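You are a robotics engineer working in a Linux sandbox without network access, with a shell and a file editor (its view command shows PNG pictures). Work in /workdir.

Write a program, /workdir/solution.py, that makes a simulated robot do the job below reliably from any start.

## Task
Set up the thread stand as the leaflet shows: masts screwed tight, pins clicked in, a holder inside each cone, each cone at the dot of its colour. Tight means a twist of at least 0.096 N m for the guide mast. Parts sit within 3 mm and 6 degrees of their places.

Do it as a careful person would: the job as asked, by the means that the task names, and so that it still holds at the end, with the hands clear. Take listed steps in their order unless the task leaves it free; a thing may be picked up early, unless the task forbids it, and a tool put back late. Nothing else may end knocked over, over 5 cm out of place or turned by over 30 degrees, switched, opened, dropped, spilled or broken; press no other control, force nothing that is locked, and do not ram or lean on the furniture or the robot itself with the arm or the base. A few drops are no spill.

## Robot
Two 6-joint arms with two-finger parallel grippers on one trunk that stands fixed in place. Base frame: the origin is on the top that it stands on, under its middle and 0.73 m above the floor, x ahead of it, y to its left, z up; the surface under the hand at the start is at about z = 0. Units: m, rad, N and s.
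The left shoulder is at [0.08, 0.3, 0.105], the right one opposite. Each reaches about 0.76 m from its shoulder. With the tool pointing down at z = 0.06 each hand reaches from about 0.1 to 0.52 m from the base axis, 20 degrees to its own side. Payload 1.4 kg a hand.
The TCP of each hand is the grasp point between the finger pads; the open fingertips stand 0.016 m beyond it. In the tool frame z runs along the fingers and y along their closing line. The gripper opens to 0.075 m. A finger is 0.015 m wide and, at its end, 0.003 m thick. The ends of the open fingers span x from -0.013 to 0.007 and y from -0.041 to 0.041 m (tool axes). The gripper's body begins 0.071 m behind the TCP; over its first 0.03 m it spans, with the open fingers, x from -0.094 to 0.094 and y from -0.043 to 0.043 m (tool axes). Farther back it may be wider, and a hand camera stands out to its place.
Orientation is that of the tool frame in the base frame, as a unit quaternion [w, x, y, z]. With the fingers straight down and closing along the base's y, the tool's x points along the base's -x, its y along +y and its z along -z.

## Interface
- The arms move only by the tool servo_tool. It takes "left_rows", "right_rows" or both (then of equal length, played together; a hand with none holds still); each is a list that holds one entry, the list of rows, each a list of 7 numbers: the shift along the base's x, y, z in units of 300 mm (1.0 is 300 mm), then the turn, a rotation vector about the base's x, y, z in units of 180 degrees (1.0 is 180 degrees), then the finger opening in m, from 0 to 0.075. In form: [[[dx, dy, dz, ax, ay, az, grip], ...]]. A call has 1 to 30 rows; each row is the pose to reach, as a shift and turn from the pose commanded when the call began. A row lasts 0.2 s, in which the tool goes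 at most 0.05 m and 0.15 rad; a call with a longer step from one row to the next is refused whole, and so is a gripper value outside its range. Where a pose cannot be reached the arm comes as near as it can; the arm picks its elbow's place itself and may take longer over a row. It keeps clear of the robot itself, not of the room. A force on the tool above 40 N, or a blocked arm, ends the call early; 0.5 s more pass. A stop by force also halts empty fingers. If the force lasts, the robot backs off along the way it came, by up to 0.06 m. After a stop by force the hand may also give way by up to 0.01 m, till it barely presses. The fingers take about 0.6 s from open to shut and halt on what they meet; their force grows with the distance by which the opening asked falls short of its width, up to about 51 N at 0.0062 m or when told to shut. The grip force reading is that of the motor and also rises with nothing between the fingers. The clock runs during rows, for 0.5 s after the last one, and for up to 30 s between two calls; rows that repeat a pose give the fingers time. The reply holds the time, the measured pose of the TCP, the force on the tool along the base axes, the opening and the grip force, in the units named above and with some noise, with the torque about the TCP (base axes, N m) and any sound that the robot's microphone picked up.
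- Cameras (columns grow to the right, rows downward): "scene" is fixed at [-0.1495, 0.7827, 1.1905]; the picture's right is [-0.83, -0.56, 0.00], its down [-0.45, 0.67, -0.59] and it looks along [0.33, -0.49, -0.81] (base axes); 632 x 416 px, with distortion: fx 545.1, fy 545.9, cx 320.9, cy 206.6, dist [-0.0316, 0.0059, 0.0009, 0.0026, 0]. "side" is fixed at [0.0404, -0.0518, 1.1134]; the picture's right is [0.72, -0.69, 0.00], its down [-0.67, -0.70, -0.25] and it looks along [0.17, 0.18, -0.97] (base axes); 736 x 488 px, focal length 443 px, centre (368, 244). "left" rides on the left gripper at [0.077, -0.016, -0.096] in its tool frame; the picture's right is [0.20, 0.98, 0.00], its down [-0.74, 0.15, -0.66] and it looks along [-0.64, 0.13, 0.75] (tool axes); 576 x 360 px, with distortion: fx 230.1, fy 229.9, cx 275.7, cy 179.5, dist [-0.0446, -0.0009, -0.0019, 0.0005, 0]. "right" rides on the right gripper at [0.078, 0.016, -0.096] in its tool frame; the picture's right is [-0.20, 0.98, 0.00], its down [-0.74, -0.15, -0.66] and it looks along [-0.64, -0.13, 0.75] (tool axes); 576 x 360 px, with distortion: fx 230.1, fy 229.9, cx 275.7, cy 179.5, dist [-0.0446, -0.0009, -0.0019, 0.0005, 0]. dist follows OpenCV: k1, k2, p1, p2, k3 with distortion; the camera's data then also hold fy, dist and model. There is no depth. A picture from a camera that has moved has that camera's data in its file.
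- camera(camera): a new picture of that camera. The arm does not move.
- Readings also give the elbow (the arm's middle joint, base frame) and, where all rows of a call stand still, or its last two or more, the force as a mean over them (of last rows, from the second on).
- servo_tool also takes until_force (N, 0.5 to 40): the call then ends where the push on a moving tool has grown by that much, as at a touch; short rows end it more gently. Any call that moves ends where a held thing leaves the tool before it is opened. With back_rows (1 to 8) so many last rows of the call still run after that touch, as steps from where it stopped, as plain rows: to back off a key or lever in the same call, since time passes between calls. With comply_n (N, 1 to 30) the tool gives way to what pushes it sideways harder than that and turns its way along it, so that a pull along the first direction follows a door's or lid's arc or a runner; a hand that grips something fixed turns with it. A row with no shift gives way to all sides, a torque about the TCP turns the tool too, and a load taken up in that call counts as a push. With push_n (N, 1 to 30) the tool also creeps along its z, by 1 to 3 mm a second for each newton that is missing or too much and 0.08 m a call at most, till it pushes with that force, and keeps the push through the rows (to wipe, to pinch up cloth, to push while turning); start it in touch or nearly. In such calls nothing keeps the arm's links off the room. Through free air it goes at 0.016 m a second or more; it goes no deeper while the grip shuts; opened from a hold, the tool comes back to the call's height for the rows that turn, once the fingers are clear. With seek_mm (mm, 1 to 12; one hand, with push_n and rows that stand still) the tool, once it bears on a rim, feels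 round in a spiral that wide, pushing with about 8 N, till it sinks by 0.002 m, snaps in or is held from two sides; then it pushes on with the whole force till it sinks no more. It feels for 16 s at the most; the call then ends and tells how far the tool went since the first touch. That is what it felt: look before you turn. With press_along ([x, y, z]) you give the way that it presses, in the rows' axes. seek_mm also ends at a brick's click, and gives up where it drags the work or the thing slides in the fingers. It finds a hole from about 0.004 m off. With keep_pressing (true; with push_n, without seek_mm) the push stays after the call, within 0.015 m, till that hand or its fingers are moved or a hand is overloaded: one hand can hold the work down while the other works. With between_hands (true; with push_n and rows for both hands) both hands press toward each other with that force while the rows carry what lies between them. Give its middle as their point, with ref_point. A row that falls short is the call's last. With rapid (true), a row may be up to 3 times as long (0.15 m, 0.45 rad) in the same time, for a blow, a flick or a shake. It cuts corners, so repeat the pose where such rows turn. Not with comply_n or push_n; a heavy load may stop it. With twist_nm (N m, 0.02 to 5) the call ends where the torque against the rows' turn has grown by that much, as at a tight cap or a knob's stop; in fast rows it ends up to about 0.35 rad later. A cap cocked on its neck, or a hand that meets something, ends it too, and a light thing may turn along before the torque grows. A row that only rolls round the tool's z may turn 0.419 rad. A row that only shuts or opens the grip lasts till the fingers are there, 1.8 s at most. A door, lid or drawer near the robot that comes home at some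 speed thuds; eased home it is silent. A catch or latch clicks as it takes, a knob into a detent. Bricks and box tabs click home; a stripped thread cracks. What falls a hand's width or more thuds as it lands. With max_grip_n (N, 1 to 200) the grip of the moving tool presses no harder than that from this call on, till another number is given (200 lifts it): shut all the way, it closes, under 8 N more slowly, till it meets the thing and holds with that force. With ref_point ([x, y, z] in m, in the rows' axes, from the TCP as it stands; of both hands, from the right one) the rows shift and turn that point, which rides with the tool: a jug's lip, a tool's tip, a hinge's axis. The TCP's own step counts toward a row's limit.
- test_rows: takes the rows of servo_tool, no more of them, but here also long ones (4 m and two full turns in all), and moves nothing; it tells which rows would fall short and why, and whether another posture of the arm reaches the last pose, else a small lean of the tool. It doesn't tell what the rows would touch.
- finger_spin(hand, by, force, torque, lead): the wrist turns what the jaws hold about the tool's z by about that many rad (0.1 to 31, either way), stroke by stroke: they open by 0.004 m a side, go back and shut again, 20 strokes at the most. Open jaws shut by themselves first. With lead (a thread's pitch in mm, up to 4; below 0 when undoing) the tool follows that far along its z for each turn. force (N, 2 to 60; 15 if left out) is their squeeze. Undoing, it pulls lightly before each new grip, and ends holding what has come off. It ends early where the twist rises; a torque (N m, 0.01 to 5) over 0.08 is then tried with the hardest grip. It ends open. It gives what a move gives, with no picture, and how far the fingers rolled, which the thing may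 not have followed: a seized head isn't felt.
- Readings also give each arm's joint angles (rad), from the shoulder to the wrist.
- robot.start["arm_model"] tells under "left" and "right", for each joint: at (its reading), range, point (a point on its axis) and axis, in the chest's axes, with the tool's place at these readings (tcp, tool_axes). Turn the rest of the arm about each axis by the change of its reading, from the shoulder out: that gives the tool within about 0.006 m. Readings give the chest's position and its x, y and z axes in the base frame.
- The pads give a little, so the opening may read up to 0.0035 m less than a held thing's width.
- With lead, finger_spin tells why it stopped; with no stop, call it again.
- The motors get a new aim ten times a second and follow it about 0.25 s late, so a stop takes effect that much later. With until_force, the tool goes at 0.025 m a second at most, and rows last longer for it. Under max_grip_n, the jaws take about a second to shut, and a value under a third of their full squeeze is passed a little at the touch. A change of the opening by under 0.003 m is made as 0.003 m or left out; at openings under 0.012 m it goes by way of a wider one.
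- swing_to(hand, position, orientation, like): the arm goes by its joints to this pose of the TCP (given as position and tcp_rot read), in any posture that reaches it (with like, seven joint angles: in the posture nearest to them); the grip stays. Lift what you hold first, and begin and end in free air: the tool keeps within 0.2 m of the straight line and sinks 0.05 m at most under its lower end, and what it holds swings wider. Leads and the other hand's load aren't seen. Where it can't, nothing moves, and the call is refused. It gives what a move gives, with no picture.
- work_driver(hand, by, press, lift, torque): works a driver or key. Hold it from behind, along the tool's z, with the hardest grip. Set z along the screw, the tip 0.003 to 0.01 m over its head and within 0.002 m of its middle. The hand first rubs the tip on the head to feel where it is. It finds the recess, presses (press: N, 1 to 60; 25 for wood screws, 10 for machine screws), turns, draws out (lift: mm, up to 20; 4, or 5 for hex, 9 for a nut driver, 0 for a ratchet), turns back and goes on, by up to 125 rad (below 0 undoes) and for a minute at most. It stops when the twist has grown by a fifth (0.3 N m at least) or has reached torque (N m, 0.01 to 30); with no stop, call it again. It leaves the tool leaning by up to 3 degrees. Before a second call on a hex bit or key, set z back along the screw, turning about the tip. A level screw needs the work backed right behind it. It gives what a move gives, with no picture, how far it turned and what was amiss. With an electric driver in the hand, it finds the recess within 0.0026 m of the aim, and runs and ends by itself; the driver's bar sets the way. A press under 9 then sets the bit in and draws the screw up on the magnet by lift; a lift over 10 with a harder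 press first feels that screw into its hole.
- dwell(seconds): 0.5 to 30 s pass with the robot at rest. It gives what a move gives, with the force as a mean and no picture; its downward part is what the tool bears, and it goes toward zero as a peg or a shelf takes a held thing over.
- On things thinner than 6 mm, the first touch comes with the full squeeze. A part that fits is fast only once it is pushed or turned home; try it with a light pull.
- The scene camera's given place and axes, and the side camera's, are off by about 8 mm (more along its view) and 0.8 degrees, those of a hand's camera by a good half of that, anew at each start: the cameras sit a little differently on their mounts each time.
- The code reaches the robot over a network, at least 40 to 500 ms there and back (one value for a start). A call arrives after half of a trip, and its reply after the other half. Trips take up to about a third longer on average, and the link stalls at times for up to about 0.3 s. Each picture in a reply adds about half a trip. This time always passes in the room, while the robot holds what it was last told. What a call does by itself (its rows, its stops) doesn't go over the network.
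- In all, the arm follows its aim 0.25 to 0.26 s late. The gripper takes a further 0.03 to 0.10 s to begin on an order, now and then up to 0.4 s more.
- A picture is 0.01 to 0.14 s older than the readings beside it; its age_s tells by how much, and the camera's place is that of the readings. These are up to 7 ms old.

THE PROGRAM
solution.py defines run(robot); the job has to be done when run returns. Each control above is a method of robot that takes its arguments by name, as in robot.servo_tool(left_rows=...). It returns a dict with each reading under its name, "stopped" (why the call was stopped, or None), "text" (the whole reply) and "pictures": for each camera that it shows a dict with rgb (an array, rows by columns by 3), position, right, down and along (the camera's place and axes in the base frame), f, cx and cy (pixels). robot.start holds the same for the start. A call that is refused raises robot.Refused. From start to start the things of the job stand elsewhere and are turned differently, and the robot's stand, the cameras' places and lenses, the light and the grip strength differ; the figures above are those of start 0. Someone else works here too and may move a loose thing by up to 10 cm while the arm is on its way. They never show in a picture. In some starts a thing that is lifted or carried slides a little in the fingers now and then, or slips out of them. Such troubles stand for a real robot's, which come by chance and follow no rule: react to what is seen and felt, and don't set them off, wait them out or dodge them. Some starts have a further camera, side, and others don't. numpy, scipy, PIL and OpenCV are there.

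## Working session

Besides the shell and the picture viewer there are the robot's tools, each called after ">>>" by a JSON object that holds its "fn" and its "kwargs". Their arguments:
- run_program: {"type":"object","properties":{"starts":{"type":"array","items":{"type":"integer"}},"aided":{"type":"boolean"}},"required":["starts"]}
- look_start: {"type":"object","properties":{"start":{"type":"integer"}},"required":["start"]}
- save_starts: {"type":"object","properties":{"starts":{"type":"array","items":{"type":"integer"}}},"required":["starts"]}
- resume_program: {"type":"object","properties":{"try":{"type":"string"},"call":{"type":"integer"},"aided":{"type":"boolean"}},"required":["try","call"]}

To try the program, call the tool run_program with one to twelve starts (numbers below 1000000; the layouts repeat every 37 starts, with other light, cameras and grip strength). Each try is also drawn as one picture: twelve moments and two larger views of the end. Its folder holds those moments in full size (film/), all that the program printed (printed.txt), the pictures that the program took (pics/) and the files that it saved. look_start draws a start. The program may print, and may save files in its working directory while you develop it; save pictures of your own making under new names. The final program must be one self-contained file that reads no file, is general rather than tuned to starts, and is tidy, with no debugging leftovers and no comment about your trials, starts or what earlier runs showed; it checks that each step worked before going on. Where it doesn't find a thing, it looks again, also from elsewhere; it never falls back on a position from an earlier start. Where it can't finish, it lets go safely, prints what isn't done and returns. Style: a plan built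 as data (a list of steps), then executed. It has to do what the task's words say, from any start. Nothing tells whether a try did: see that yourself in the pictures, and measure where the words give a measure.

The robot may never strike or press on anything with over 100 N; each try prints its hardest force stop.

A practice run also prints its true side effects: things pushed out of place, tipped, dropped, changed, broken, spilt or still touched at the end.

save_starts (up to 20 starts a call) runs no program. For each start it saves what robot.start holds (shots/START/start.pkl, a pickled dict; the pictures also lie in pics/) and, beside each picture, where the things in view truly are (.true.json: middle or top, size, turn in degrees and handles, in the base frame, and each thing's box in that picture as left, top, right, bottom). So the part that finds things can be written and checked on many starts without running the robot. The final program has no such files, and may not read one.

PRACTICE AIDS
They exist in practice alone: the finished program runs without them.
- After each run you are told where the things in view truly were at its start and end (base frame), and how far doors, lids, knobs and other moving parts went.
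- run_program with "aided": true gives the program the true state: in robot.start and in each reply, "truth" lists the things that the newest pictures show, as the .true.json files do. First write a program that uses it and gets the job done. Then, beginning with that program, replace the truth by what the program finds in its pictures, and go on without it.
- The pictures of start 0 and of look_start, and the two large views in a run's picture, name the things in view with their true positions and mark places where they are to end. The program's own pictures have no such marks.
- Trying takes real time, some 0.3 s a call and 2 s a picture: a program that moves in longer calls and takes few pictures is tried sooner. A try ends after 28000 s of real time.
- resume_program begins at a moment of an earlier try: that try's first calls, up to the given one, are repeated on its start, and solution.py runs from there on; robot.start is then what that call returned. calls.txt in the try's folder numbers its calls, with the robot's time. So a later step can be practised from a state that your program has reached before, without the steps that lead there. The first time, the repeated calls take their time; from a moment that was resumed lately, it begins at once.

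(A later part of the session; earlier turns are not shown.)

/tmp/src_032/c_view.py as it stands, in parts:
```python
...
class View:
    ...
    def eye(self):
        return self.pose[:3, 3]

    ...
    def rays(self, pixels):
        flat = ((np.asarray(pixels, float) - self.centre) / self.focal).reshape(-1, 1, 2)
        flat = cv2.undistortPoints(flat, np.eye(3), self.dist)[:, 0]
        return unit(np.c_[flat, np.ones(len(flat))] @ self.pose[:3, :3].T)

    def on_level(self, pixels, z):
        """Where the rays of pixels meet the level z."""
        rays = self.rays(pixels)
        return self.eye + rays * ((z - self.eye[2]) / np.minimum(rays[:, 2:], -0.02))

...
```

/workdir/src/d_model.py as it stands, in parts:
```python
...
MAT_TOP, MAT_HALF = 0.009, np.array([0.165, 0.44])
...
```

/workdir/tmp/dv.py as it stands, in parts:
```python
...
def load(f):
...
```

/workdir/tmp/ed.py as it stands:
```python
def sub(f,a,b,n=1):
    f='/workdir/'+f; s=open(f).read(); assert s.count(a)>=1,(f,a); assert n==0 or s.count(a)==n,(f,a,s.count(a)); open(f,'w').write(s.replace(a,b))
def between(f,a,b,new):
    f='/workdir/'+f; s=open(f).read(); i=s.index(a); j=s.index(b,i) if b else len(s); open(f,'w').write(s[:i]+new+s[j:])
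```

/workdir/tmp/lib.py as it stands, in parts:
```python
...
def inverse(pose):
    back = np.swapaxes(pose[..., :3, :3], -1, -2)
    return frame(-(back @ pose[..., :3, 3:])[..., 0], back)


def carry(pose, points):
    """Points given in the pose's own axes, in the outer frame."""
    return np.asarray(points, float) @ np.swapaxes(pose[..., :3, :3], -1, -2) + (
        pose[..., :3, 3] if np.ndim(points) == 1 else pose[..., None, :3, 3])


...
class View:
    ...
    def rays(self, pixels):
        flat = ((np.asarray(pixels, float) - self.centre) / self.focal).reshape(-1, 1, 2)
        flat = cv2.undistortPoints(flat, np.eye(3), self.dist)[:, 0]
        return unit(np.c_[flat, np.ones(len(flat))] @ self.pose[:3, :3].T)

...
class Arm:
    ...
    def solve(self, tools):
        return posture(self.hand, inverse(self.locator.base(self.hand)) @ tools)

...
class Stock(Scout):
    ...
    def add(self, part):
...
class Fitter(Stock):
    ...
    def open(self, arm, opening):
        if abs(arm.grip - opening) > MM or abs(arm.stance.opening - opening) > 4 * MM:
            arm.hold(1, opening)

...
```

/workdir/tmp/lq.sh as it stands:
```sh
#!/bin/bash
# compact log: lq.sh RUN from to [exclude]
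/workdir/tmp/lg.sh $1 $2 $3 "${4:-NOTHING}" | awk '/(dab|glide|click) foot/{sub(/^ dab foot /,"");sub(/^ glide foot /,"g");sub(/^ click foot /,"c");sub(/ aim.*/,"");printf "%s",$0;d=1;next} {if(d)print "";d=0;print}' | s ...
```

```bash
cd /workdir && cat src/d_model.py | sed -n 1,488p
```

```text
# ---------------------------------------------------------------- the plate, the mat and the hand
# The plate's frame lies in the middle of its top, x toward the studs. The mat's lies in its middle.

MAT_TOP, MAT_HALF = 0.009, np.array([0.165, 0.44])
MAT_GRID, GRID_START = 0.05, 0.4253
PLATE_TOP, PLATE_HALF = 0.027, np.array([0.06, 0.18])
STATIONS = np.arange(-2, 3) * 0.068
DOTS = np.array([[-0.04885, y, 0.0002] for y in STATIONS])
HOLES = np.array([[-0.0119, y, -0.00015] for y in STATIONS])
DOT_RADIUS, HOLE_RADIUS = 0.00665, 0.00407
STUDS = np.array([[0.042, y, 0] for y in (-0.15, 0.15)])
OPEN = 0.075

# A finger in the tool's frame, y counted from its pad: level z, front x, back x, thickness.
FINGER = np.array([[16, 5, -7, 3], [0, 5, -25, 7], [-20, 5, -42, 13], [-40, 5, -68, 25], [-50, 5, -95, 32],
                   [-66, 5, -95, 32]]) * MM
# The outline of a fingertip as the hand's camera sees it, from the pad's back to the outer side.
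FINGERTIP = np.array([[-15.2, 0.1, 4], [-5.2, 0.1, 14.7], [4.4, 0.3, 15.1], [5.6, 2.5, 15.2], [5.7, 5.2, 0]]) * MM


@dataclass
class Marks:
    """Points on the lines of a body, with the lines' direction and the way across them."""
    points: np.ndarray
    along: np.ndarray
    across: np.ndarray

    def __add__(self, other):
        return Marks(np.r_[self.points, other.points], np.r_[self.along, other.along],
                     np.r_[self.across, other.across])

    def where(self, keep):
        return Marks(self.points[keep], self.along[keep], self.across[keep])

    def at(self, pose):
        return Marks(carry(pose, self.points), self.along @ pose[:3, :3].T, self.across @ pose[:3, :3].T)


def join(marks):
    first, *rest = marks
    return sum(rest, first)


def line_marks(start, end, across, pitch, trim=0.0):
    start, end = np.asarray(start, float), np.asarray(end, float)
    along, size = unit(end - start), length(end - start)
    count = max(1, int((size - 2 * trim) / pitch))
    places = trim + (np.arange(count) + 0.5) * (size - 2 * trim) / count
    return Marks(start + places[:, None] * along, np.tile(along, (count, 1)), np.tile(across, (count, 1)))


def ring_marks(middles, radius, count=16):
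    """Circles, the way across pointing inward."""
    ring = circle(count)
    return join(Marks(middle + radius * ring, np.cross(Z, ring), -ring) for middle in middles)


def rectangle_marks(half, pitch, z=0.0):
    """A rectangle's sides, the way across pointing outward."""
    corners = np.array([[1, -1, 0], [1, 1, 0], [-1, 1, 0], [-1, -1, 0]]) * np.r_[half, 0] + z * Z
    return join(line_marks(a, b, unit(np.cross(b - a, Z)), pitch, 3 * MM)
                for a, b in zip(corners, np.roll(corners, -1, 0)))


def box_corners(low, high):
    return lattice(*zip(low, high))


PLATE_PRINT = ring_marks(DOTS, DOT_RADIUS)
PLATE_BORES = ring_marks(HOLES, HOLE_RADIUS)
PLATE_OUTLINE = rectangle_marks(PLATE_HALF, 5 * MM)
MAT_LINES = join([line_marks([x, -0.43, 0], [x, 0.43, 0], X, 0.01) for x in span(0.15, MAT_GRID)]
                 + [line_marks([-0.15, y, 0], [0.15, y, 0], Y, 0.01) for y in np.arange(18) * MAT_GRID - GRID_START])


def fingertip_marks(opening):
    marks = []
    for side in (1, -1):
        outline = (FINGERTIP + Y * opening / 2) * [1, side, 1]
        inward = np.array([Y * side, Y * side, -Z, -Y * side])
        marks += [line_marks(a, b, way, 1.5 * MM, 0.8 * MM) for a, b, way in zip(outline, outline[1:], inward)]
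    return join(marks)


def hand_hulls(opening):
    """Convex pieces that make up what the hand's own camera sees of the hand."""
    pieces = [box_corners([-0.095, -0.062, -0.088], [0.014, 0.062, -0.054])]
    for side, pair in itertools.product((1, -1), zip(FINGER, FINGER[1:])):
        pieces.append(np.concatenate([box_corners([back, opening / 2, z], [front, opening / 2 + thick, z])
                                      for z, front, back, thick in pair]) * [1, side, 1])
    return pieces


def level_pose(x, y, yaw, z):
    return moved(turn(2, yaw), np.stack(np.broadcast_arrays(x, y, z), -1))


def within(pose, half, points, margin=0.0):
    """Whether points lie over the rectangle with this pose and half size."""
    return (abs(carry(inverse(pose), points)[..., :2]) < half + margin).all(-1)


# ---------------------------------------------------------------- where the hands truly are

@dataclass
class Stance:
    """An arm as read: joint angles, the way each joint last moved, the load and the opening."""
    q: np.ndarray
    heading: np.ndarray
    load: float = 0.0
    opening: float = OPEN


# What makes an arm's readings wrong: usual value and spread, joint by joint or as a twist.
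ARM_ERRORS = {
    "root": (0, np.array([2, 3.5, 1.5, 6, 8, 1]) * 1e-3),
    "offset": (0, np.array([0.025, 0.015, 0.015, 0.05, 0.03, 0.05])),
    "sag": (np.array([0, 1, 0.7, 10, 14, 14]) * 1e-3, np.array([0.1, 0.6, 1, 5, 8, 8]) * 1e-3),
    "slack": (np.array([-2.5, -1, -0.4, -0.8, -1.6, -1.8]) * 1e-3, 0.8e-3),
    "local": (0, np.array([0.9, 0.6, 0.6, 1, 1.2, 1.5]) * 1e-3),
    "mount": (0, np.array([0.005] * 3 + [0.008] * 3)),
}
LOCAL_RANGE = 0.3


def point_lever(offset):
    """How a twist about a point moves what lies at offset from it."""
    return np.block([[np.eye(3), np.cross(offset, np.eye(3))], [np.zeros((3, 3)), np.eye(3)]])


class Locator:
    """One Kalman filter for the poses of plate and robot and for the errors of both arms.

    The mat stays where it is first seen: all else is reckoned from it.
    """

    def __init__(self, mounts):
        self.mounts = mounts
        blocks = {"plate": (np.zeros(3), 0.1), "stand": (np.zeros(6), np.array([0.03, 0.03, 0.003, 0.015, 0.015, 0.06]))}
        blocks.update({(hand, name): (np.zeros(6) + usual, spread)
                       for hand in HANDS for name, (usual, spread) in ARM_ERRORS.items()})
        ends = np.cumsum([len(usual) for usual, _ in blocks.values()])
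        self.at = {key: slice(end - len(blocks[key][0]), end) for key, end in zip(blocks, ends)}
        self.state = np.concatenate([usual for usual, _ in blocks.values()])
        self.cover = np.diag(np.concatenate([0 * usual + spread for usual, spread in blocks.values()]) ** 2)
        self.mat = None
        self.last_seen = {hand: np.zeros(6) for hand in HANDS}

    def __getitem__(self, key):
        return self.state[self.at[key]]

    @property
    def plate(self):
        return level_pose(*self["plate"], PLATE_TOP)

    def base(self, hand):
        """The robot's base frame as it holds for one arm: neither the stand nor the arm's root is quite true."""
        root = frame(arm_root(hand))
        return nudge(np.eye(4), self["stand"]) @ nudge(root, self[hand, "root"]) @ inverse(root)

    def links(self, hand, joints):
        return self.base(hand) @ links(hand, joints)

    def floor(self, points):
        """The level of what lies under points."""
        return np.where(within(self.plate, PLATE_HALF, points), PLATE_TOP,
                        np.where(within(self.mat, MAT_HALF, points), MAT_TOP, 0.0))

    def restart_plate(self, place):
        """Forget what was known of the plate's pose and begin again from place."""
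        at = self.at["plate"]
        self.state[at] = place
        self.cover[at], self.cover[:, at] = 0, 0
        self.loosen_plate(0.1, 0.3)

    def remember(self):
        return self.state.copy(), self.cover.copy(), self.mat

    def recall(self, memory):
        self.state, self.cover, self.mat = memory[0].copy(), memory[1].copy(), memory[2]

    def loosen_plate(self, shift, angle):
        self.cover[self.at["plate"], self.at["plate"]] += np.diag([shift, shift, angle]) ** 2

    def loosen_arm(self, hand):
        for name, share in (("local", 5), ("offset", 0.1), ("root", 0.2)):
            self.cover[self.at[hand, name], self.at[hand, name]] += np.diag((share * ARM_ERRORS[name][1]) ** 2)

    def nearness(self, hand, q):
        return np.exp(-length(q - self.last_seen[hand]) / LOCAL_RANGE)[..., None]

    def causes(self, hand, stance):
        """The factor that goes with each kind of joint error."""
        return {"offset": np.ones(6), "sag": weight_torques(hand, stance.q, stance.load), "slack": stance.heading,
                "local": self.nearness(hand, stance.q) * np.ones(6)}

    def joint_error(self, hand, stance):
        return sum(factor * self[hand, name] for name, factor in self.causes(hand, stance).items())

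    def true_joints(self, hand, stance):
        return stance.q + self.joint_error(hand, stance)

    def mount(self, hand):
        return nudge(self.mounts[hand], self[hand, "mount"])

    def camera(self, hand, stance):
        return self.base(hand) @ forward(hand, self.true_joints(hand, stance)) @ self.mount(hand)

    def arrive(self, hand, q):
        """Let the error that belongs to one posture fade on the way to another."""
        at, keep = self.at[hand, "local"], 0.95 * self.nearness(hand, q)
        self.state[at] *= keep
        self.cover[at] *= keep
        self.cover[:, at] *= keep
        self.cover[at, at] += np.diag((1 - keep ** 2) * ARM_ERRORS["local"][1] ** 2)
        self.last_seen[hand] = q

    def levers(self, hand, stance):
        """How the state moves the camera against each body: a twist about the camera per element."""
        frames = self.links(hand, self.true_joints(hand, stance))
        eye = (frames[6] @ self.mount(hand))[:3, 3]
        hand_lever = np.zeros((6, len(self.state)))
        hand_lever[:, self.at[hand, "mount"]] = np.kron(np.eye(2), frames[6, :3, :3])
        mat_lever = hand_lever.copy()
        for name, factor in self.causes(hand, stance).items():
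            mat_lever[:, self.at[hand, name]] = joint_twists(frames, eye) * factor
        mat_lever[:, self.at["stand"]] = point_lever(eye - self["stand"][:3])
        mat_lever[:, self.at[hand, "root"]] = point_lever(eye - frames[0, :3, 3]) @ np.kron(np.eye(2), self.base(hand)[:3, :3])
        plate_lever = mat_lever.copy()
        plate_lever[:, self.at["plate"]] = -point_lever(eye - self.plate[:3, 3])[:, [0, 1, 5]]
        return {"hand": hand_lever, "mat": mat_lever, "plate": plate_lever}

    def doubt(self, hand, stance):
        """By what angle the sight of the hand's camera may be off."""
        lever = self.levers(hand, stance)["plate"] * np.c_[[4, 4, 4, 1, 1, 1]]
        return np.sqrt(np.trace(lever @ self.cover @ lever.T) / 3)

    def centre_mat(self, views):
        """Shift the mat by whole squares to where the pictures show it."""
        squares = lattice(span(0.4, MAT_GRID / 2), span(0.7, MAT_GRID / 2), [0])
        points, votes = carry(self.mat, squares), 0
        for view in views:
            colours = sample(cv2.blur(view.rgb, (3, 3)), view.project(points)) + 1e-3
            plain = view.sees(points) & (length(points - view.eye) < 0.5) & ~self.behind_plate(view, points)
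            votes = votes + plain * (mat_coloured(colours) - 0.6)
        shifts = lattice(span(0.2, MAT_GRID), span(0.2, MAT_GRID), [0])
        scores = [votes[within(frame(shift), MAT_HALF, squares)].sum() for shift in shifts]
        self.mat = self.mat @ frame(shifts[np.argmax(scores)])

    def behind_plate(self, view, points):
        sight = view.eye + (points - view.eye) * (PLATE_TOP - view.eye[2]) / (MAT_TOP - view.eye[2])
        return within(self.plate, PLATE_HALF, sight, 4 * MM) | within(self.plate, PLATE_HALF, points, 4 * MM)

    def fit(self, view, hand, stance, measure, reaches):
        """Correct the state by what measure(reach) finds in the picture.

        It yields a body, points of it, their normals in the picture, the offsets in pixels
        at which they are found, and the spread of those.
        """
        before = self.state.copy()
        for reach in reaches:
            view.pose = self.camera(hand, stance)
            levers = self.levers(hand, stance)
            slopes, misses, spreads = [np.zeros((0, len(before)))], [[]], [[]]
            for body, points, normals, offsets, spread in measure(reach):
                pull = view.gradient(points, normals)
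                slopes.append(-np.c_[pull, np.cross(points - view.eye, pull)] @ levers[body])
                misses.append(offsets)
                spreads.append(np.full(len(points), spread))
            slope, miss, spread = np.concatenate(slopes), np.concatenate(misses), np.concatenate(spreads)
            total = miss + slope @ (self.state - before)
            for scale in (0.5, 0.25, 0.15):
                weight = 1 / (1 + (miss / (scale * reach)) ** 2) ** 2 / spread ** 2
                cover = np.linalg.solve(np.eye(len(before)) + self.cover @ (slope.T * weight) @ slope, self.cover)
                self.state = before + cover @ (slope.T @ (weight * total))
                miss = total - slope @ (self.state - before)
        self.cover = (cover + cover.T) / 2
        view.pose = self.camera(hand, stance)

    def plate_edges(self, view, reach):
        outline = PLATE_OUTLINE.at(self.plate)
        marks = (PLATE_PRINT + PLATE_BORES).at(self.plate) + outline.where(
            dot(view.eye - outline.points, outline.across) < 0)
        pixels, normals = view.across(marks.points, marks.along, marks.across)
        offsets, steps = find_edges(view.whiteness, pixels, normals, reach)
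        bright = sample(view.whiteness, pixels + (offsets[:, None] - 2) * normals)
        seen = view.sees(marks.points) & (length(marks.points - view.eye) < 0.5)
        good = seen & (steps > 0.12 * bright) & (bright > 0.45)
        view.plate_seen, view.plate_met = seen.sum(), (good & (abs(offsets) < 1)).sum()
        return "plate", marks.points[good], normals[good], offsets[good], 1.0

    def mat_lines(self, view, reach):
        marks = MAT_LINES.at(self.mat)
        marks = marks.where(view.sees(marks.points) & ~self.behind_plate(view, marks.points)
                            & (length(marks.points - view.eye) < 0.42))
        pixels, normals = view.across(marks.points, marks.along, marks.across)
        offsets, heights = find_ridges(view.light, pixels, normals, reach)
        tint = profiles(view.rgb, pixels, normals, 4, smear=3) + 1e-3
        good = (heights > 0.04) & (heights < 0.45) & mat_coloured(tint).all(1)
        view.mat_seen, view.mat_met = mat_coloured(tint).all(1).sum(), (good & (abs(offsets) < 1)).sum()
        return "mat", marks.points[good], normals[good], offsets[good], 1.5

    def fingertips(self, view, hand, stance, reach):
        marks = fingertip_marks(stance.opening).at(view.pose @ inverse(self.mount(hand)))
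        pixels, normals = view.across(marks.points, marks.along, marks.across)
        offsets, steps = find_edges(view.whiteness, pixels, normals, reach)
        behind = view.on_level(pixels - 4 * normals, PLATE_TOP)
        bright = sample(view.whiteness, pixels + (offsets[:, None] - 2.5) * normals)
        good = within(self.plate, PLATE_HALF, behind, -4 * MM) & (steps > 0.15 * bright)
        return "hand", marks.points[good], normals[good], offsets[good], 1.5


def mat_coloured(rgb):
    red, green, blue = np.moveaxis(np.log(rgb), -1, 0)
    return (red - green > 0.06) & (red - green < 0.45) & (abs(green - blue - 0.02) < 0.2) & (green < -0.35)


def spots_on_white(view):
    """Round dark or coloured spots on a bright ground: their pixels and colours against that ground."""
    rgb, whiteness = view.rgb, view.whiteness
    ground = cv2.morphologyEx(whiteness, cv2.MORPH_CLOSE, cv2.getStructuringElement(cv2.MORPH_ELLIPSE, (41, 41)))
    dark = (whiteness < 0.68 * ground) & (ground > 0.5)
    count, labels, stats, middles = cv2.connectedComponentsWithStats(dark.astype(np.uint8))
    pixels, tints = [], []
    for label in range(1, count):
        left, top, width, height, area = stats[label]
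        if not 4 <= area <= 1500 or not sample(view.depth, middles[label]):
            continue
        rows, columns = np.nonzero(labels[top:top + height, left:left + width] == label)
        small, large = np.linalg.eigvalsh(np.cov(columns, rows) + np.eye(2) / 12)
        if area < 0.9 * 4 * np.pi * np.sqrt(small * large) or large > 9 * small:
            continue
        around = middles[label] + circle(16)[:, :2] * (np.array([width, height]) * 0.6 + 3)
        pixels.append(middles[label])
        tints.append(np.log(sample(rgb, middles[label]) / np.median(sample(rgb, around) + 1e-3, 0)))
    return np.reshape(pixels, (-1, 2)), np.reshape(tints, (-1, 3))


def match_plate(view, hues):
    """Find the plate's dots and holes anywhere in a picture.

    Gives the plate's place, the points that were found, their pixels and the hues of the
    dots, or None. While hues is None all five dots have to show.
    """
    pixels, tints = spots_on_white(view)
    colours = chroma(tints)
    spots = view.on_level(pixels, PLATE_TOP)[:, :2] @ [1, 1j]
    points = np.r_[DOTS, HOLES]
    model = points[:, :2] @ [1, 1j]
    alike = (abs(colours) > 0.3)[None] | (np.arange(10) >= 5)[:, None]
    if hues is not None:
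        alike[:5] &= abs(np.angle(colours[None] / hues[:, None])) < 0.45
    best, most = None, 0
    for (i, a), (j, b) in itertools.combinations(np.argwhere(alike[:5]), 2):
        scale = (spots[b] - spots[a]) / (model[j] - model[i]) if i != j else 0
        if not 0.85 < abs(scale) < 1.18:
            continue
        gaps = np.where(alike, abs((spots[a] + scale * (model - model[i]))[:, None] - spots), 1)
        found = gaps.min(1) < 0.013
        score = np.sum(1 - gaps.min(1)[found] / 0.03)
        if score > most and (found[:5].all() and found[5:].sum() > 1 if hues is None else found.sum() > 2):
            middle, which = spots[a] - scale * model[i], gaps.argmin(1)
            place = [middle.real, middle.imag, np.angle(scale)]
            best, most = (place, points[found], pixels[which[found]], colours[which[:5]]), score
    return best


def match_grid(view, plate):
    """The place of the mat that fits the lines in a picture best, up to whole squares."""
    ridge = cv2.GaussianBlur(view.light, (0, 0), 0.8) - cv2.GaussianBlur(view.light, (0, 0), 2.5)
    on_mat = mat_coloured(cv2.blur(view.rgb, (3, 3))) & (view.depth > 1)
    rows, columns = np.nonzero(cv2.erode(on_mat.astype(np.uint8), np.ones((7, 7), np.uint8)))
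    points = view.on_level(np.c_[np.r_[columns, 0], np.r_[rows, 0]], MAT_TOP)[:-1]
    keep = (length(points - view.eye) < 0.35) & ~within(plate, PLATE_HALF, points, 0.02)
    weights = np.clip(ridge[rows, columns][keep], -0.05, 0.05)
    places = (points[keep, :2] - plate[:2, 3]) @ [1, 1j]

    def best_phase(values):
        bins = (values / MAT_GRID * 25 % 25).astype(int) % 25
        votes = np.bincount(bins, weights, 25) / np.sqrt(np.bincount(bins, minlength=25) + 20)
        return votes.max(), (votes.argmax() + 0.5) * MAT_GRID / 25

    fits = [(*best_phase(turned.real), *best_phase(turned.imag), yaw)
            for yaw in span(0.5, 0.006) for turned in [places * np.exp(-1j * yaw)]]
    _, x, _, y, yaw = max(fits, key=lambda fit: fit[0] + fit[2])
    return np.r_[plate[:2, 3] + carry(turn(2, yaw), [x, y + GRID_START % MAT_GRID, 0])[:2], yaw]


class Eyes:
    """Takes in the pictures of the hands' cameras and keeps the locator true."""

    def __init__(self, start):
        self.lenses = {hand: View(start["pictures"][hand]) for hand in HANDS}
        self.locator = Locator({hand: inverse(read_pose(start, hand)) @ self.lenses[hand].pose for hand in HANDS})
        self.dot_colours = None
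        self.whites = {}

    def hide_near(self, view, hand, hulls):
        """Leave out bodies that ride with the hand."""
        tool = view.pose @ inverse(self.locator.mount(hand))
        for hull in hulls:
            view.hide_hull(carry(tool, hull), 4 if hand in self.whites else 8)

    def lens(self, hand, opening):
        """A view from the origin that tells which way the hand's camera can see."""
        lens = self.lenses[hand]
        lens.pose, lens.depth[12:-12, 12:-12] = np.eye(4), 9
        self.hide_near(lens, hand, hand_hulls(opening))
        return lens

    def take_in(self, view, hand, stance, spheres, held=()):
        """Give the view its true pose, and tell whether that could be done.

        spheres: what may stand in the way. held: hulls of what the hand holds, in the tool's frame.
        """
        locator = self.locator
        locator.arrive(hand, stance.q)
        locator.loosen_plate(0.1 * MM, 0.0005)
        view.pose = locator.camera(hand, stance)
        view.plate_seen = view.plate_met = view.mat_seen = view.mat_met = 0
        self.hide_near(view, hand, hand_hulls(stance.opening))
        view.hide_behind(spheres)
        view.depth_to_held = view.depth.copy()
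        self.hide_near(view, hand, held)
        view.white = self.whites.get(hand, view.white)
        if locator.doubt(hand, stance) > 0.012:
            self.find_plate(view, hand, stance, anew=not self.whites)
        if locator.doubt(hand, stance) > 0.025 or not (hand in self.whites or view.plate_met):
            return False
        if hand not in self.whites:
            points = carry(locator.plate, lattice(span(0.05, 0.005), span(0.17, 0.005), [0]))
            colours = sample(view.raw, view.project(points[view.sees(points)]))
            view.white = self.whites[hand] = np.median(colours[colours.sum(1) >= np.median(colours.sum(1))], 0)

        def measure(reach, plate=True):
            if plate:
                yield locator.plate_edges(view, reach)
            if locator.mat is not None:
                yield locator.mat_lines(view, reach)
            if not held and stance.opening > 0.06:
                yield locator.fingertips(view, hand, stance, max(reach * 1.5, 3))

        before, reaches, gridless = locator.remember(), (7, 5, 3, 2.5), locator.mat is None
        if gridless:
            locator.mat = level_pose(*match_grid(view, locator.plate), MAT_TOP)
        locator.fit(view, hand, stance, measure, reaches)
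        if gridless and view.mat_met < max(40, 0.5 * view.mat_seen):
            locator.recall(before)
            locator.fit(view, hand, stance, measure, reaches)
            return True
        if view.mat_seen > 30 and view.mat_met < 0.35 * view.mat_seen:
            locator.recall(before)
            locator.loosen_arm(hand)
            locator.fit(view, hand, stance, measure, (15, 11, *reaches))
            if view.mat_met < 0.55 * view.mat_seen:
                locator.recall(before)
                locator.fit(view, hand, stance, measure, reaches)
        if view.plate_seen > 40 and view.plate_met < 0.3 * view.plate_seen:
            locator.recall(before)
            locator.fit(view, hand, stance, lambda reach: measure(reach, plate=False), reaches)
            self.find_plate(view, hand, stance, anew=True)
        return True

    def find_plate(self, view, hand, stance, anew):
        """Look for the plate all over the picture and fit to it; anew: it may be anywhere."""
        locator = self.locator
        match = match_plate(view, self.dot_colours)
        if match is None:
            return
        place, points, pixels, colours = match
        before = locator.remember()
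        if anew:
            locator.restart_plate(place)

        def spots(reach):
            for normal in np.eye(2):
                true = carry(locator.plate, points)
                yield "plate", true, np.tile(normal, (len(true), 1)), (pixels - view.project(true)) @ normal, 3.0

        locator.fit(view, hand, stance, spots, (200, 50, 20))
        locator.fit(view, hand, stance, lambda reach: [locator.plate_edges(view, reach)], (5, 3))
        if view.plate_met < max(40, 0.4 * view.plate_seen):
            locator.recall(before)
            view.pose, view.plate_met = locator.camera(hand, stance), 0
        elif self.dot_colours is None:
            self.dot_colours = colours
```

```bash
cd /workdir && cat > tmp/p_.py <<'E'
from ed import *
sub('src/c_view.py','''        flat = cv2.undistortPoints(flat, np.eye(3), self.dist)[:, 0]
''','''        flat = (cv2.undistortPoints(flat, np.eye(3), self.dist) if len(flat) else flat)[:, 0]
''')
sub('src/d_model.py','view.on_level(np.c_[np.r_[columns, 0], np.r_[rows, 0]], MAT_TOP)[:-1]','view.on_level(np.c_[columns, rows], MAT_TOP)')
E
(cd tmp && python p_.py); tmp/lq.sh 036_start141 16 17 | cut -c1-260 | head -90
```

```text
== 16 put a cone at its dot (4 of 5) call 699 t1479 real 1933 cpu 86 mem 298
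 first_leg -> left lean 66 at [0. 0. 60.] skew 0.00 to [284.7 -35.1 27. ] goal
 [699 t1479] inspect cone[257.5 367.2 24. ] ax[-4. 99. -10.] hue135 s0.70
 v125 l t1492 [161 393 220] plate 12/19 mat 209/226 
 refind -> True cone[257.3 365. 24. ] ax[-3. 99. -10.] hue135 s0.70
 v126 l t1498 [340 346 217] plate 0/0 mat 0/0 
 refind -> True cone[257. 365.2 24. ] ax[-3. 99. -10.] hue135 s0.70
 inspect -> 2 cone[257. 365.2 24. ] ax[-3. 99. -10.] hue135 s1.00
 first_leg -> left lean 66 at [0. 0. 60.] skew 0.00 to [284.7 -35.1 27. ] goal
 [705 t1498] pick left cone[257. 365.2 24. ] ax[-3. 99. -10.] hue135 s1.00
 v127 l t1503 [270 425 193] plate 0/0 mat 3/3 
 watch -> cone[257. 365.3 24. ] ax[-3. 99. -10.] hue135 s1.00
 v128 l t1506 [270 406 162] plate 0/0 mat 0/0 
 watch -> cone[257.2 365. 24. ] ax[-3. 99. -10.] hue135 s1.00
 ! l 1509.0 stopped in row 2 (left hand): the force on the tool passed its limit at 44 N (the readings are from after the stop); the commanded pose is
 settle -> 17.1
!!! put a cone at its dot (4 of 5): the hand does not get to the cone
 first_leg -> left lean 66 at [0. 0. 48.] skew 0.00 to [284.7 -35.1 27. ] goal
 [714 t1512] inspect cone[257.2 365. 24. ] ax[-3. 99. -10.] hue135 s1.00
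 v129 l t1517 [204 423 244] plate 0/0 mat 171/172 
 refind -> True cone[256.8 365.8 24. ] ax[-4. 99. -10.] hue135 s1.00
 v130 l t1523 [347 368 218] plate 0/0 mat 20/20 
 refind -> True cone[257.1 365.9 24. ] ax[-3. 99. -10.] hue135 s1.00
 inspect -> 2 cone[257.1 365.9 24. ] ax[-3. 99. -10.] hue135 s1.00
 first_leg -> left lean 66 at [0. 0. 48.] skew 0.00 to [284.7 -35.1 27. ] goal
 [718 t1523] pick left cone[257.1 365.9 24. ] ax[-3. 99. -10.] hue135 s1.00
 v131 l t1528 [272 413 194] plate 0/0 mat 10/10 
 watch -> cone[257.3 365.8 24. ] ax[-3. 99. -10.] hue135 s1.00
 v132 l t1530 [271 395 167] plate 0/0 mat 9/9 
 watch -> cone[257.2 365.4 24. ] ax[-3. 99. -10.] hue135 s1.00
 ! l 1533.7 stopped in row 2 (left hand): the force on the tool passed its limit at 43 N (the readings are from after the stop); the commanded pose is
 settle -> 14.8
!!! put a cone at its dot (4 of 5): the hand does not get to the cone
 first_leg -> left lean 66 at [-7.1 1.9 63.3] skew 0.00 to [284.7 -35.1 27. ] goal
 [727 t1536] inspect cone[257.2 365.4 24. ] ax[-3. 99. -10.] hue135 s1.00
 v133 l t1540 [148 363 210] plate 0/0 mat 163/170 
 refind -> True cone[255.8 367.5 24. ] ax[-0. 100. -10.] hue135 s1.00
 v134 l t1546 [347 370 211] plate 0/0 mat 5/9 
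 refind -> True cone[257.7 368.7 24. ] ax[-4. 99. -10.] hue135 s1.00
 inspect -> 2 cone[257.7 368.7 24. ] ax[-4. 99. -10.] hue135 s1.00
 first_leg -> left lean 66 at [-7.1 1.9 63.3] skew 0.00 to [284.6 -35.1 27. ] goal
 [731 t1546] pick left cone[257.7 368.7 24. ] ax[-4. 99. -10.] hue135 s1.00
 v135 l t1551 [224 429 197] plate 0/0 mat 0/0 
 watch -> cone[257.4 368. 24. ] ax[-3. 99. -10.] hue135 s1.00
 v136 l t1553 [235 414 167] plate 0/0 mat 0/0 
 watch -> cone[257.6 365.5 24. ] ax[-4. 99. -10.] hue135 s1.00
 ! l 1555.5 stopped in row 2 (left hand): the force on the tool passed its limit at 42 N (the readings are from after the stop); the commanded pose is
 settle -> 21.2
!!! put a cone at its dot (4 of 5): the hand does not get to the cone
 first_leg -> left lean 66 at [-7.1 1.9 51.3] skew 0.00 to [284.6 -35.1 27. ] goal
 [740 t1559] inspect cone[257.6 365.5 24. ] ax[-4. 99. -10.] hue135 s1.00
 v137 l t1564 [161 426 236] plate 0/0 mat 169/172 
 refind -> True cone[256.4 365.8 24. ] ax[-3. 100. -10.] hue135 s1.00
 v138 l t1569 [328 340 235] plate 0/0 mat 4/4 
 refind -> True cone[257.3 366. 24. ] ax[-3. 99. -10.] hue135 s1.00
 inspect -> 2 cone[257.3 366. 24. ] ax[-3. 99. -10.] hue135 s1.00
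 first_leg -> left lean 66 at [-7.1 1.9 51.3] skew 0.00 to [284.6 -35.1 27. ] goal
 [744 t1569] pick left cone[257.3 366. 24. ] ax[-3. 99. -10.] hue135 s1.00
 v139 l t1572 [224 414 198] plate 0/0 mat 11/11 
 watch -> cone[257.5 365.9 24. ] ax[-4. 99. -10.] hue135 s1.00
 v140 l t1574 [237 397 171] plate 0/0 mat 3/4 
 watch -> cone[257.6 365.5 24. ] ax[-3. 99. -10.] hue135 s1.00
 settle -> 19.6
!!! put a cone at its dot (4 of 5): the hand does not get to the cone
 first_leg -> left lean 66 at [0. 0. 60.] skew 0.00 to [284.6 -35.1 27. ] goal
 [752 t1580] inspect cone[257.6 365.5 24. ] ax[-3. 99. -10.] hue135 s1.00
 v141 l t1584 [343 446 226] plate 0/0 mat 31/31 
 refind -> True cone[257.1 366.1 24. ] ax[-2. 100. -10.] hue135 s1.00
 v142 l t1590 [142 446 215] plate 6/6 mat 113/116 
 refind -> True cone[256.7 366.1 24. ] ax[-2. 100. -10.] hue135 s1.00
 inspect -> 2 cone[256.7 366.1 24. ] ax[-2. 100. -10.] hue135 s1.00
 first_leg -> left lean 66 at [0. 0. 60.] skew 0.00 to [284.7 -35.1 27. ] goal
 [756 t1590] pick left cone[256.7 366.1 24. ] ax[-2. 100. -10.] hue135 s1.00
 v143 l t1596 [272 423 192] plate 0/0 mat 3/3 
 watch -> cone[256.7 365.8 24. ] ax[-2. 100. -10.] hue135 s1.00
 v144 l t1598 [270 406 161] plate 0/0 mat 0/3 
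 watch -> cone[256.5 365.2 24. ] ax[-2. 100. -10.] hue135 s1.00
 settle -> 7.2
 close -> w 38.0 of 36.5
 pick -> foot[50.1 0. 27.6] ax[-91.3 0. -40.9] w38.0
 [765 t1605] put left
 place_for -> wanted
 [767 t1616] regard foot[50.1 0. 27.6] ax[-91.3 0. -40.9] w38.0
 v145 l t1616 [209 71 118] plate 30/42 mat 34/59 
 truth: held believed [-12.6 66.2 113.5] holder[-12. 67. 14.]t0 cone[-12. 67. 114.]t0 pin[-12. 68. 22.]t0
 regard -> foot[50. 1. 28.] ax[-90.9 -1.3 -41.6] w38.0
[-11.1 65.5 62.2][-14.3 70.3 60.6][-11.6 68.4 60.9][-12.7 68.2 51.6]g[-10.6 69.5 49.1]g[-10.8 68.9 45. ]g[-12.8 69.2 33. ]g[-12.2 69.8 25.1]g[-12.7 69.7 15.2]g[-12.9 69.3 7.7]g[-12. 68.6 -0.7]g[-10.5 66.6 -0.8]
 put -> off [1.4 -1.4 -0.8] -0.8] [-0.4 -0.4 -0. ]
 [781 t1640] release off [1.4 -1.4 -0.8]
 v146 l t1643 [191 107 69] plate 77/160 mat 30/44 
```

```bash
cd /workdir && ls runs/036_start141 | grep -v '^v[0-9]' | head -40; ls runs/036_start141/film runs/036_start141/pics | head -30; ls shots | head -50; cat tmp/lay.py; cat tmp/sv.py
```

```text
calls.txt
ck01_83.pkl
ck02_168.pkl
ck03_247.pkl
ck04_276.pkl
ck05_303.pkl
ck06_333.pkl
ck07_358.pkl
ck08_384.pkl
ck09_415.pkl
ck10_525.pkl
ck11_554.pkl
ck12_582.pkl
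ck13_609.pkl
ck14_639.pkl
ck15_669.pkl
ck16_699.pkl
ck17_785.pkl
ck18_812.pkl
ck19_840.pkl
ck20_849.pkl
film
film.png
log.txt
pics
printed.txt
solution.py
runs/036_start141/film:
00_0s.png
01_61s.png
02_103s.png
03_176s.png
04_276s.png
05_440s.png
06_607s.png
07_877s.png
08_1032s.png
09_1284s.png
10_1506s.png
11_1795s.png

runs/036_start141/pics:
000_left.json
000_left.png
000_right.json
000_right.png
000_scene.json
000_scene.png
000_side.json
000_side.png
009_left.json
009_left.png
011_left.json
011_left.png
014_left.json
014_left.png
017_left.json
0
1
10
11
12
13
14
15
16
17
18
19
2
20
21
22
23
24
25
26
27
28
29
3
30
31
32
33
34
35
36
37
38
39
4
5
6
7
8
9
import json,glob,numpy as np
def layout(s):
    out={}
    for f in sorted(glob.glob(f'/workdir/shots/{s}/pics/*.true.json')):
        for t in json.load(open(f))['things']: out[(t['name'],tuple(t['centre']))]=t
    g=lambda n:[t for (k,_),t in out.items() if k==n]
    return dict(plate=g('thread stand base')[0],bar=g('thread guide bar'),holders=g('cone holder'),cones=g('thread cone'),pins=g('spool pin'))
if __name__=='__main__':
    for s in range(37):
        L=layout(s); p=L['plate']; b=L['bar'][0]
        f=lambda t:'%d,%d'%(t['centre'][0]*1000,t['centre'][1]*1000)+('/%d'%t['tilt'] if t['tilt'] else '')
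        odd=[t for t in L['holders'] if t['tilt'] or t['foot_top_z'][0]<.005]; oc=[t for t in L['cones'] if t['tilt'] or t['foot_top_z'][0]<.005]
        print(s,'P',f(p),int(p['yaw']),'B',f(b),int(b['yaw']),len(L['holders']),len(L['cones']),'H',*map(f,odd),'C',*map(f,oc))
# show views with the believed parts: sv.py RUN cols scale idx[:x,y,z,w,h]...
from dv import *
run,cols,sc=sys.argv[1],int(sys.argv[2]),float(sys.argv[3]); SH={s.name:s for s in(MAST,PIN,HOLDER,CONE,BAR,RACK)}
ims=[]
for a in sys.argv[4:]:
    i,*c=a.split(':'); v=load(glob.glob(f'/workdir/runs/{run}*/v{int(i):03d}.pkl')[0]); pts=[]
    P=[(SH[n],T) for n,T,_ in v.parts]; held=None
    if v.held: held=(SH[v.held[0]],v.tool@v.held[1]); P=[p for p in P if not(p[0] is held[0] and length((p[1]-held[1])[:3,3])<.012)]
    def out(s,T): p,pc,_=s.outline(carry(inverse(T),v.eye)[None]); return carry(T,p[0][length(pc[0])>0])
    pts=[np.concatenate([out(*p) for p in P]+[np.zeros((0,3))]),out(*held) if held else [],carry(v.plate,np.concatenate([STUDS+Z*.014,HOLES]))]
    pts=[p[(p-v.eye)@v.pose[:3,2]>0.01] if len(p) else p for p in pts]
    if c and c[0][0]=='n': pts=[]; c=[c[0][1:]] if c[0][1:] else []
    if c:
        c=[float(x) for x in c[0].split(',')]; cen=np.array(c[:3])/1000 if len(c)==5 else c[:2]; im=crop(v,cen,c[-2],c[-1],sc,pts)
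    else: im=crop(v,(288,180),576,360,sc,pts)
    cv2.putText(im,i,(4,16),0,.55,(255,255,0),2); ims.append(im)
sheet(ims,cols)
```

```bash
cd /workdir && python - <<'E'
import cv2,numpy as np
ims=[cv2.imread(f'shots/{s}/pics/000_scene.png') for s in (30,0,15,26,31,7)]
ims=[cv2.resize(i,(632,416)) for i in ims]
cv2.imwrite('tmp/m.png',np.vstack([np.hstack(ims[:2]),np.hstack(ims[2:4]),np.hstack(ims[4:])]))
E
python - <<'E'
import json,glob
for s in (30,0,15):
    seen=set()
    for f in sorted(glob.glob(f'/workdir/shots/{s}/pics/*.true.json')):
        for t in json.load(open(f))['things']:
            k=(t['name'],tuple(t['centre']))
            if k not in seen and not any(w in t['name'] for w in('cone','pin')): seen.add(k); print(s,k,t.get('size'),t.get('yaw'))
E
```

```text
30 ('thread stand base', (0.29, -0.11, 0.025)) [0.36, 0.12, 0.032] -90.0
30 ('thread guide bar', (0.41, -0.11, 0.021)) [0.33, 0.016, 0.008] -90.0
0 ('thread stand base', (0.24, 0.04, 0.025)) [0.36, 0.12, 0.032] -90.0
0 ('thread guide bar', (0.36, 0.04, 0.021)) [0.33, 0.016, 0.008] -90.0
15 ('thread stand base', (0.28, 0.019, 0.025)) [0.36, 0.12, 0.032] -88.0
15 ('thread guide bar', (0.4, 0.023, 0.021)) [0.33, 0.016, 0.008] -88.0
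```

View /workdir/tmp/m.png

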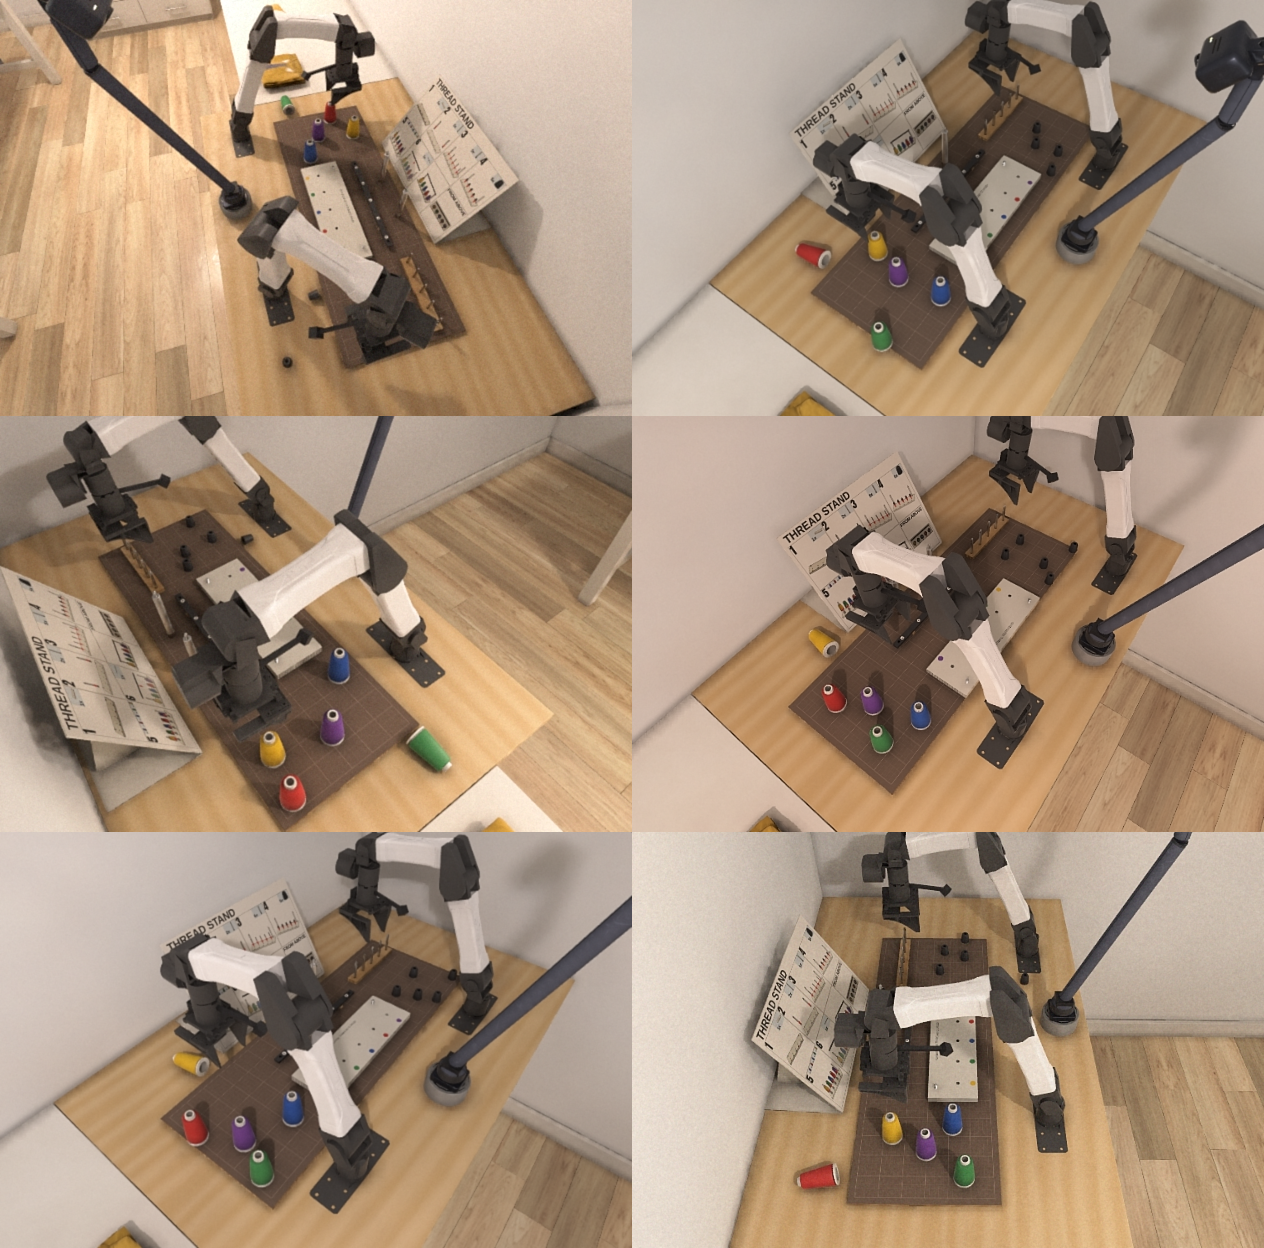

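```bash
cd /workdir/tmp && python sv.py 036_start141 2 1 141:n 142:n 129:n 137:n 126:n 138:n >/dev/null; python - <<'E'
import pickle,numpy as np
v=pickle.load(open('/workdir/runs/036_start141/v141.pkl','rb')); print(v['mat'].round(3), v['plate'].round(3))
E
```

```text
[[ 1.    -0.012  0.     0.357]
 [ 0.012  1.     0.    -0.102]
 [ 0.     0.     1.     0.009]
 [ 0.     0.     0.     1.   ]] [[ 1.    -0.011  0.     0.297]
 [ 0.011  1.     0.    -0.103]
 [ 0.     0.     1.     0.027]
 [ 0.     0.     0.     1.   ]]
```

View /workdir/tmp/m.png

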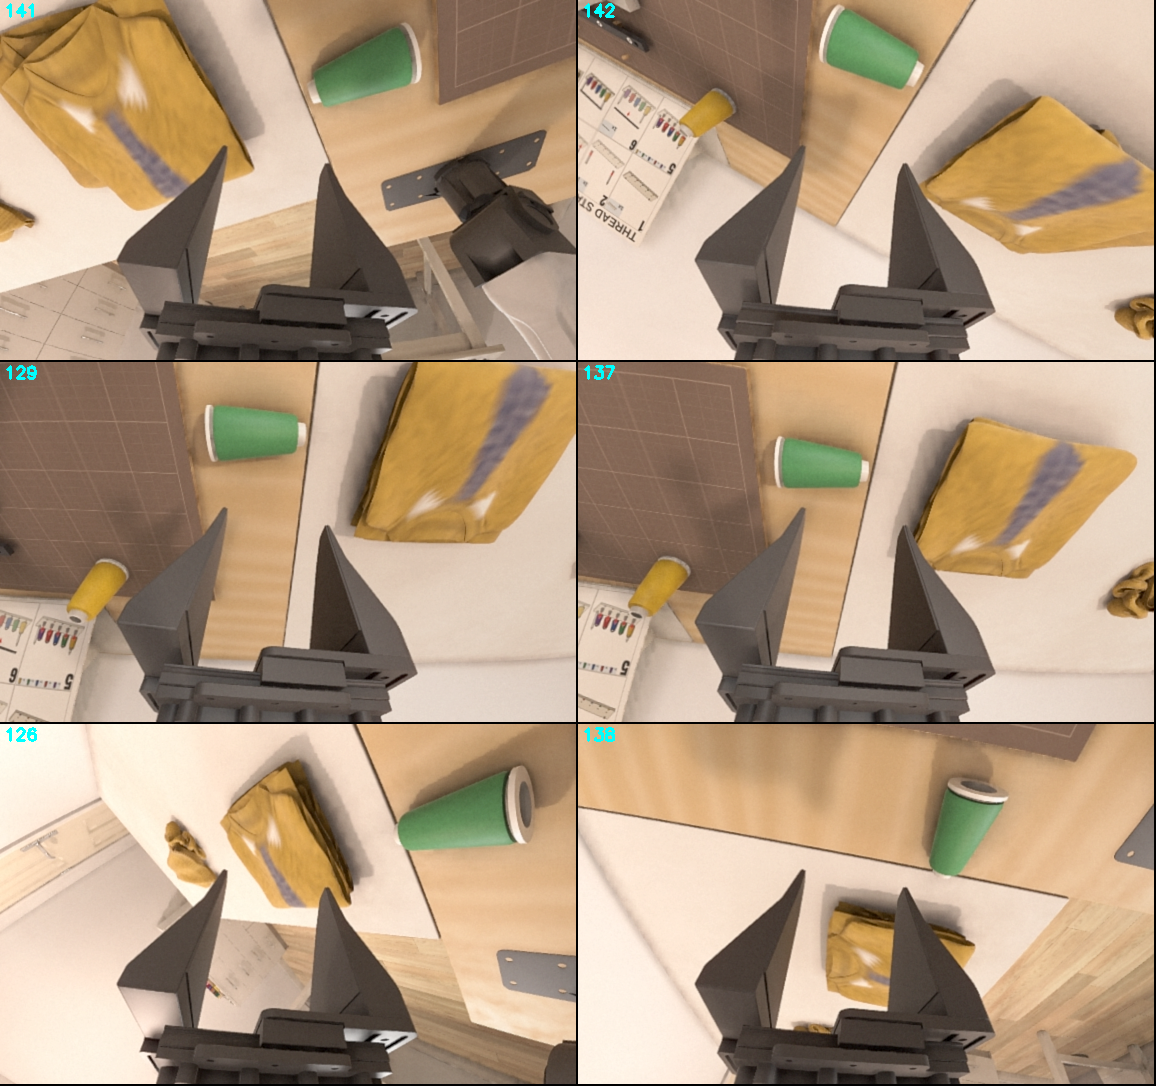

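```bash
cd /workdir/tmp && cat > a_.py <<'E'
from dv import *
L=lambda i:load(f'/workdir/runs/036_start141/v{i:03d}.pkl')
def rel(v,p): return (carry(inverse(v.mat),p)*1000).round()
v=L(138); print(rel(v,v.on_level([[269,183],[389,216],[100,100],[450,168]],0)))
v=L(129); print(rel(v,v.on_level([[385,20],[356,160],[316,20],[296,200]],0)))
# corner of top
def tri(a):
    A=np.zeros((3,3));b=np.zeros(3)
    for i,px in a:
        v=L(i); r=v.rays([px])[0]; M=np.eye(3)-np.outer(r,r); A+=M; b+=M@v.eye
    return rel(v,np.linalg.solve(A,b))
print(tri([(137,(975-578,421-362)),(141,(250,176))]))
print(tri([(137,(935-578,572-362)),(129,(360,540-362)),(142,(1043-578,97))]))
print(tri([(137,(1015-578,548-362)),(129,(457,512-362)),(141,(133,85)),(142,(1000-578,205))]))
E
python a_.py
```

```text
[[  -2.  637.   -9.]
 [-169.  652.   -9.]
 [ 217.  563.   -9.]
 [-201.  564.   -9.]]
[[-141.  623.   -9.]
 [   7.  634.   -9.]
 [-137.  561.   -9.]
 [  79.  565.   -9.]]
[-157.  646.    7.]
[-231.  497.  297.]
[-31. 713.  25.]
```

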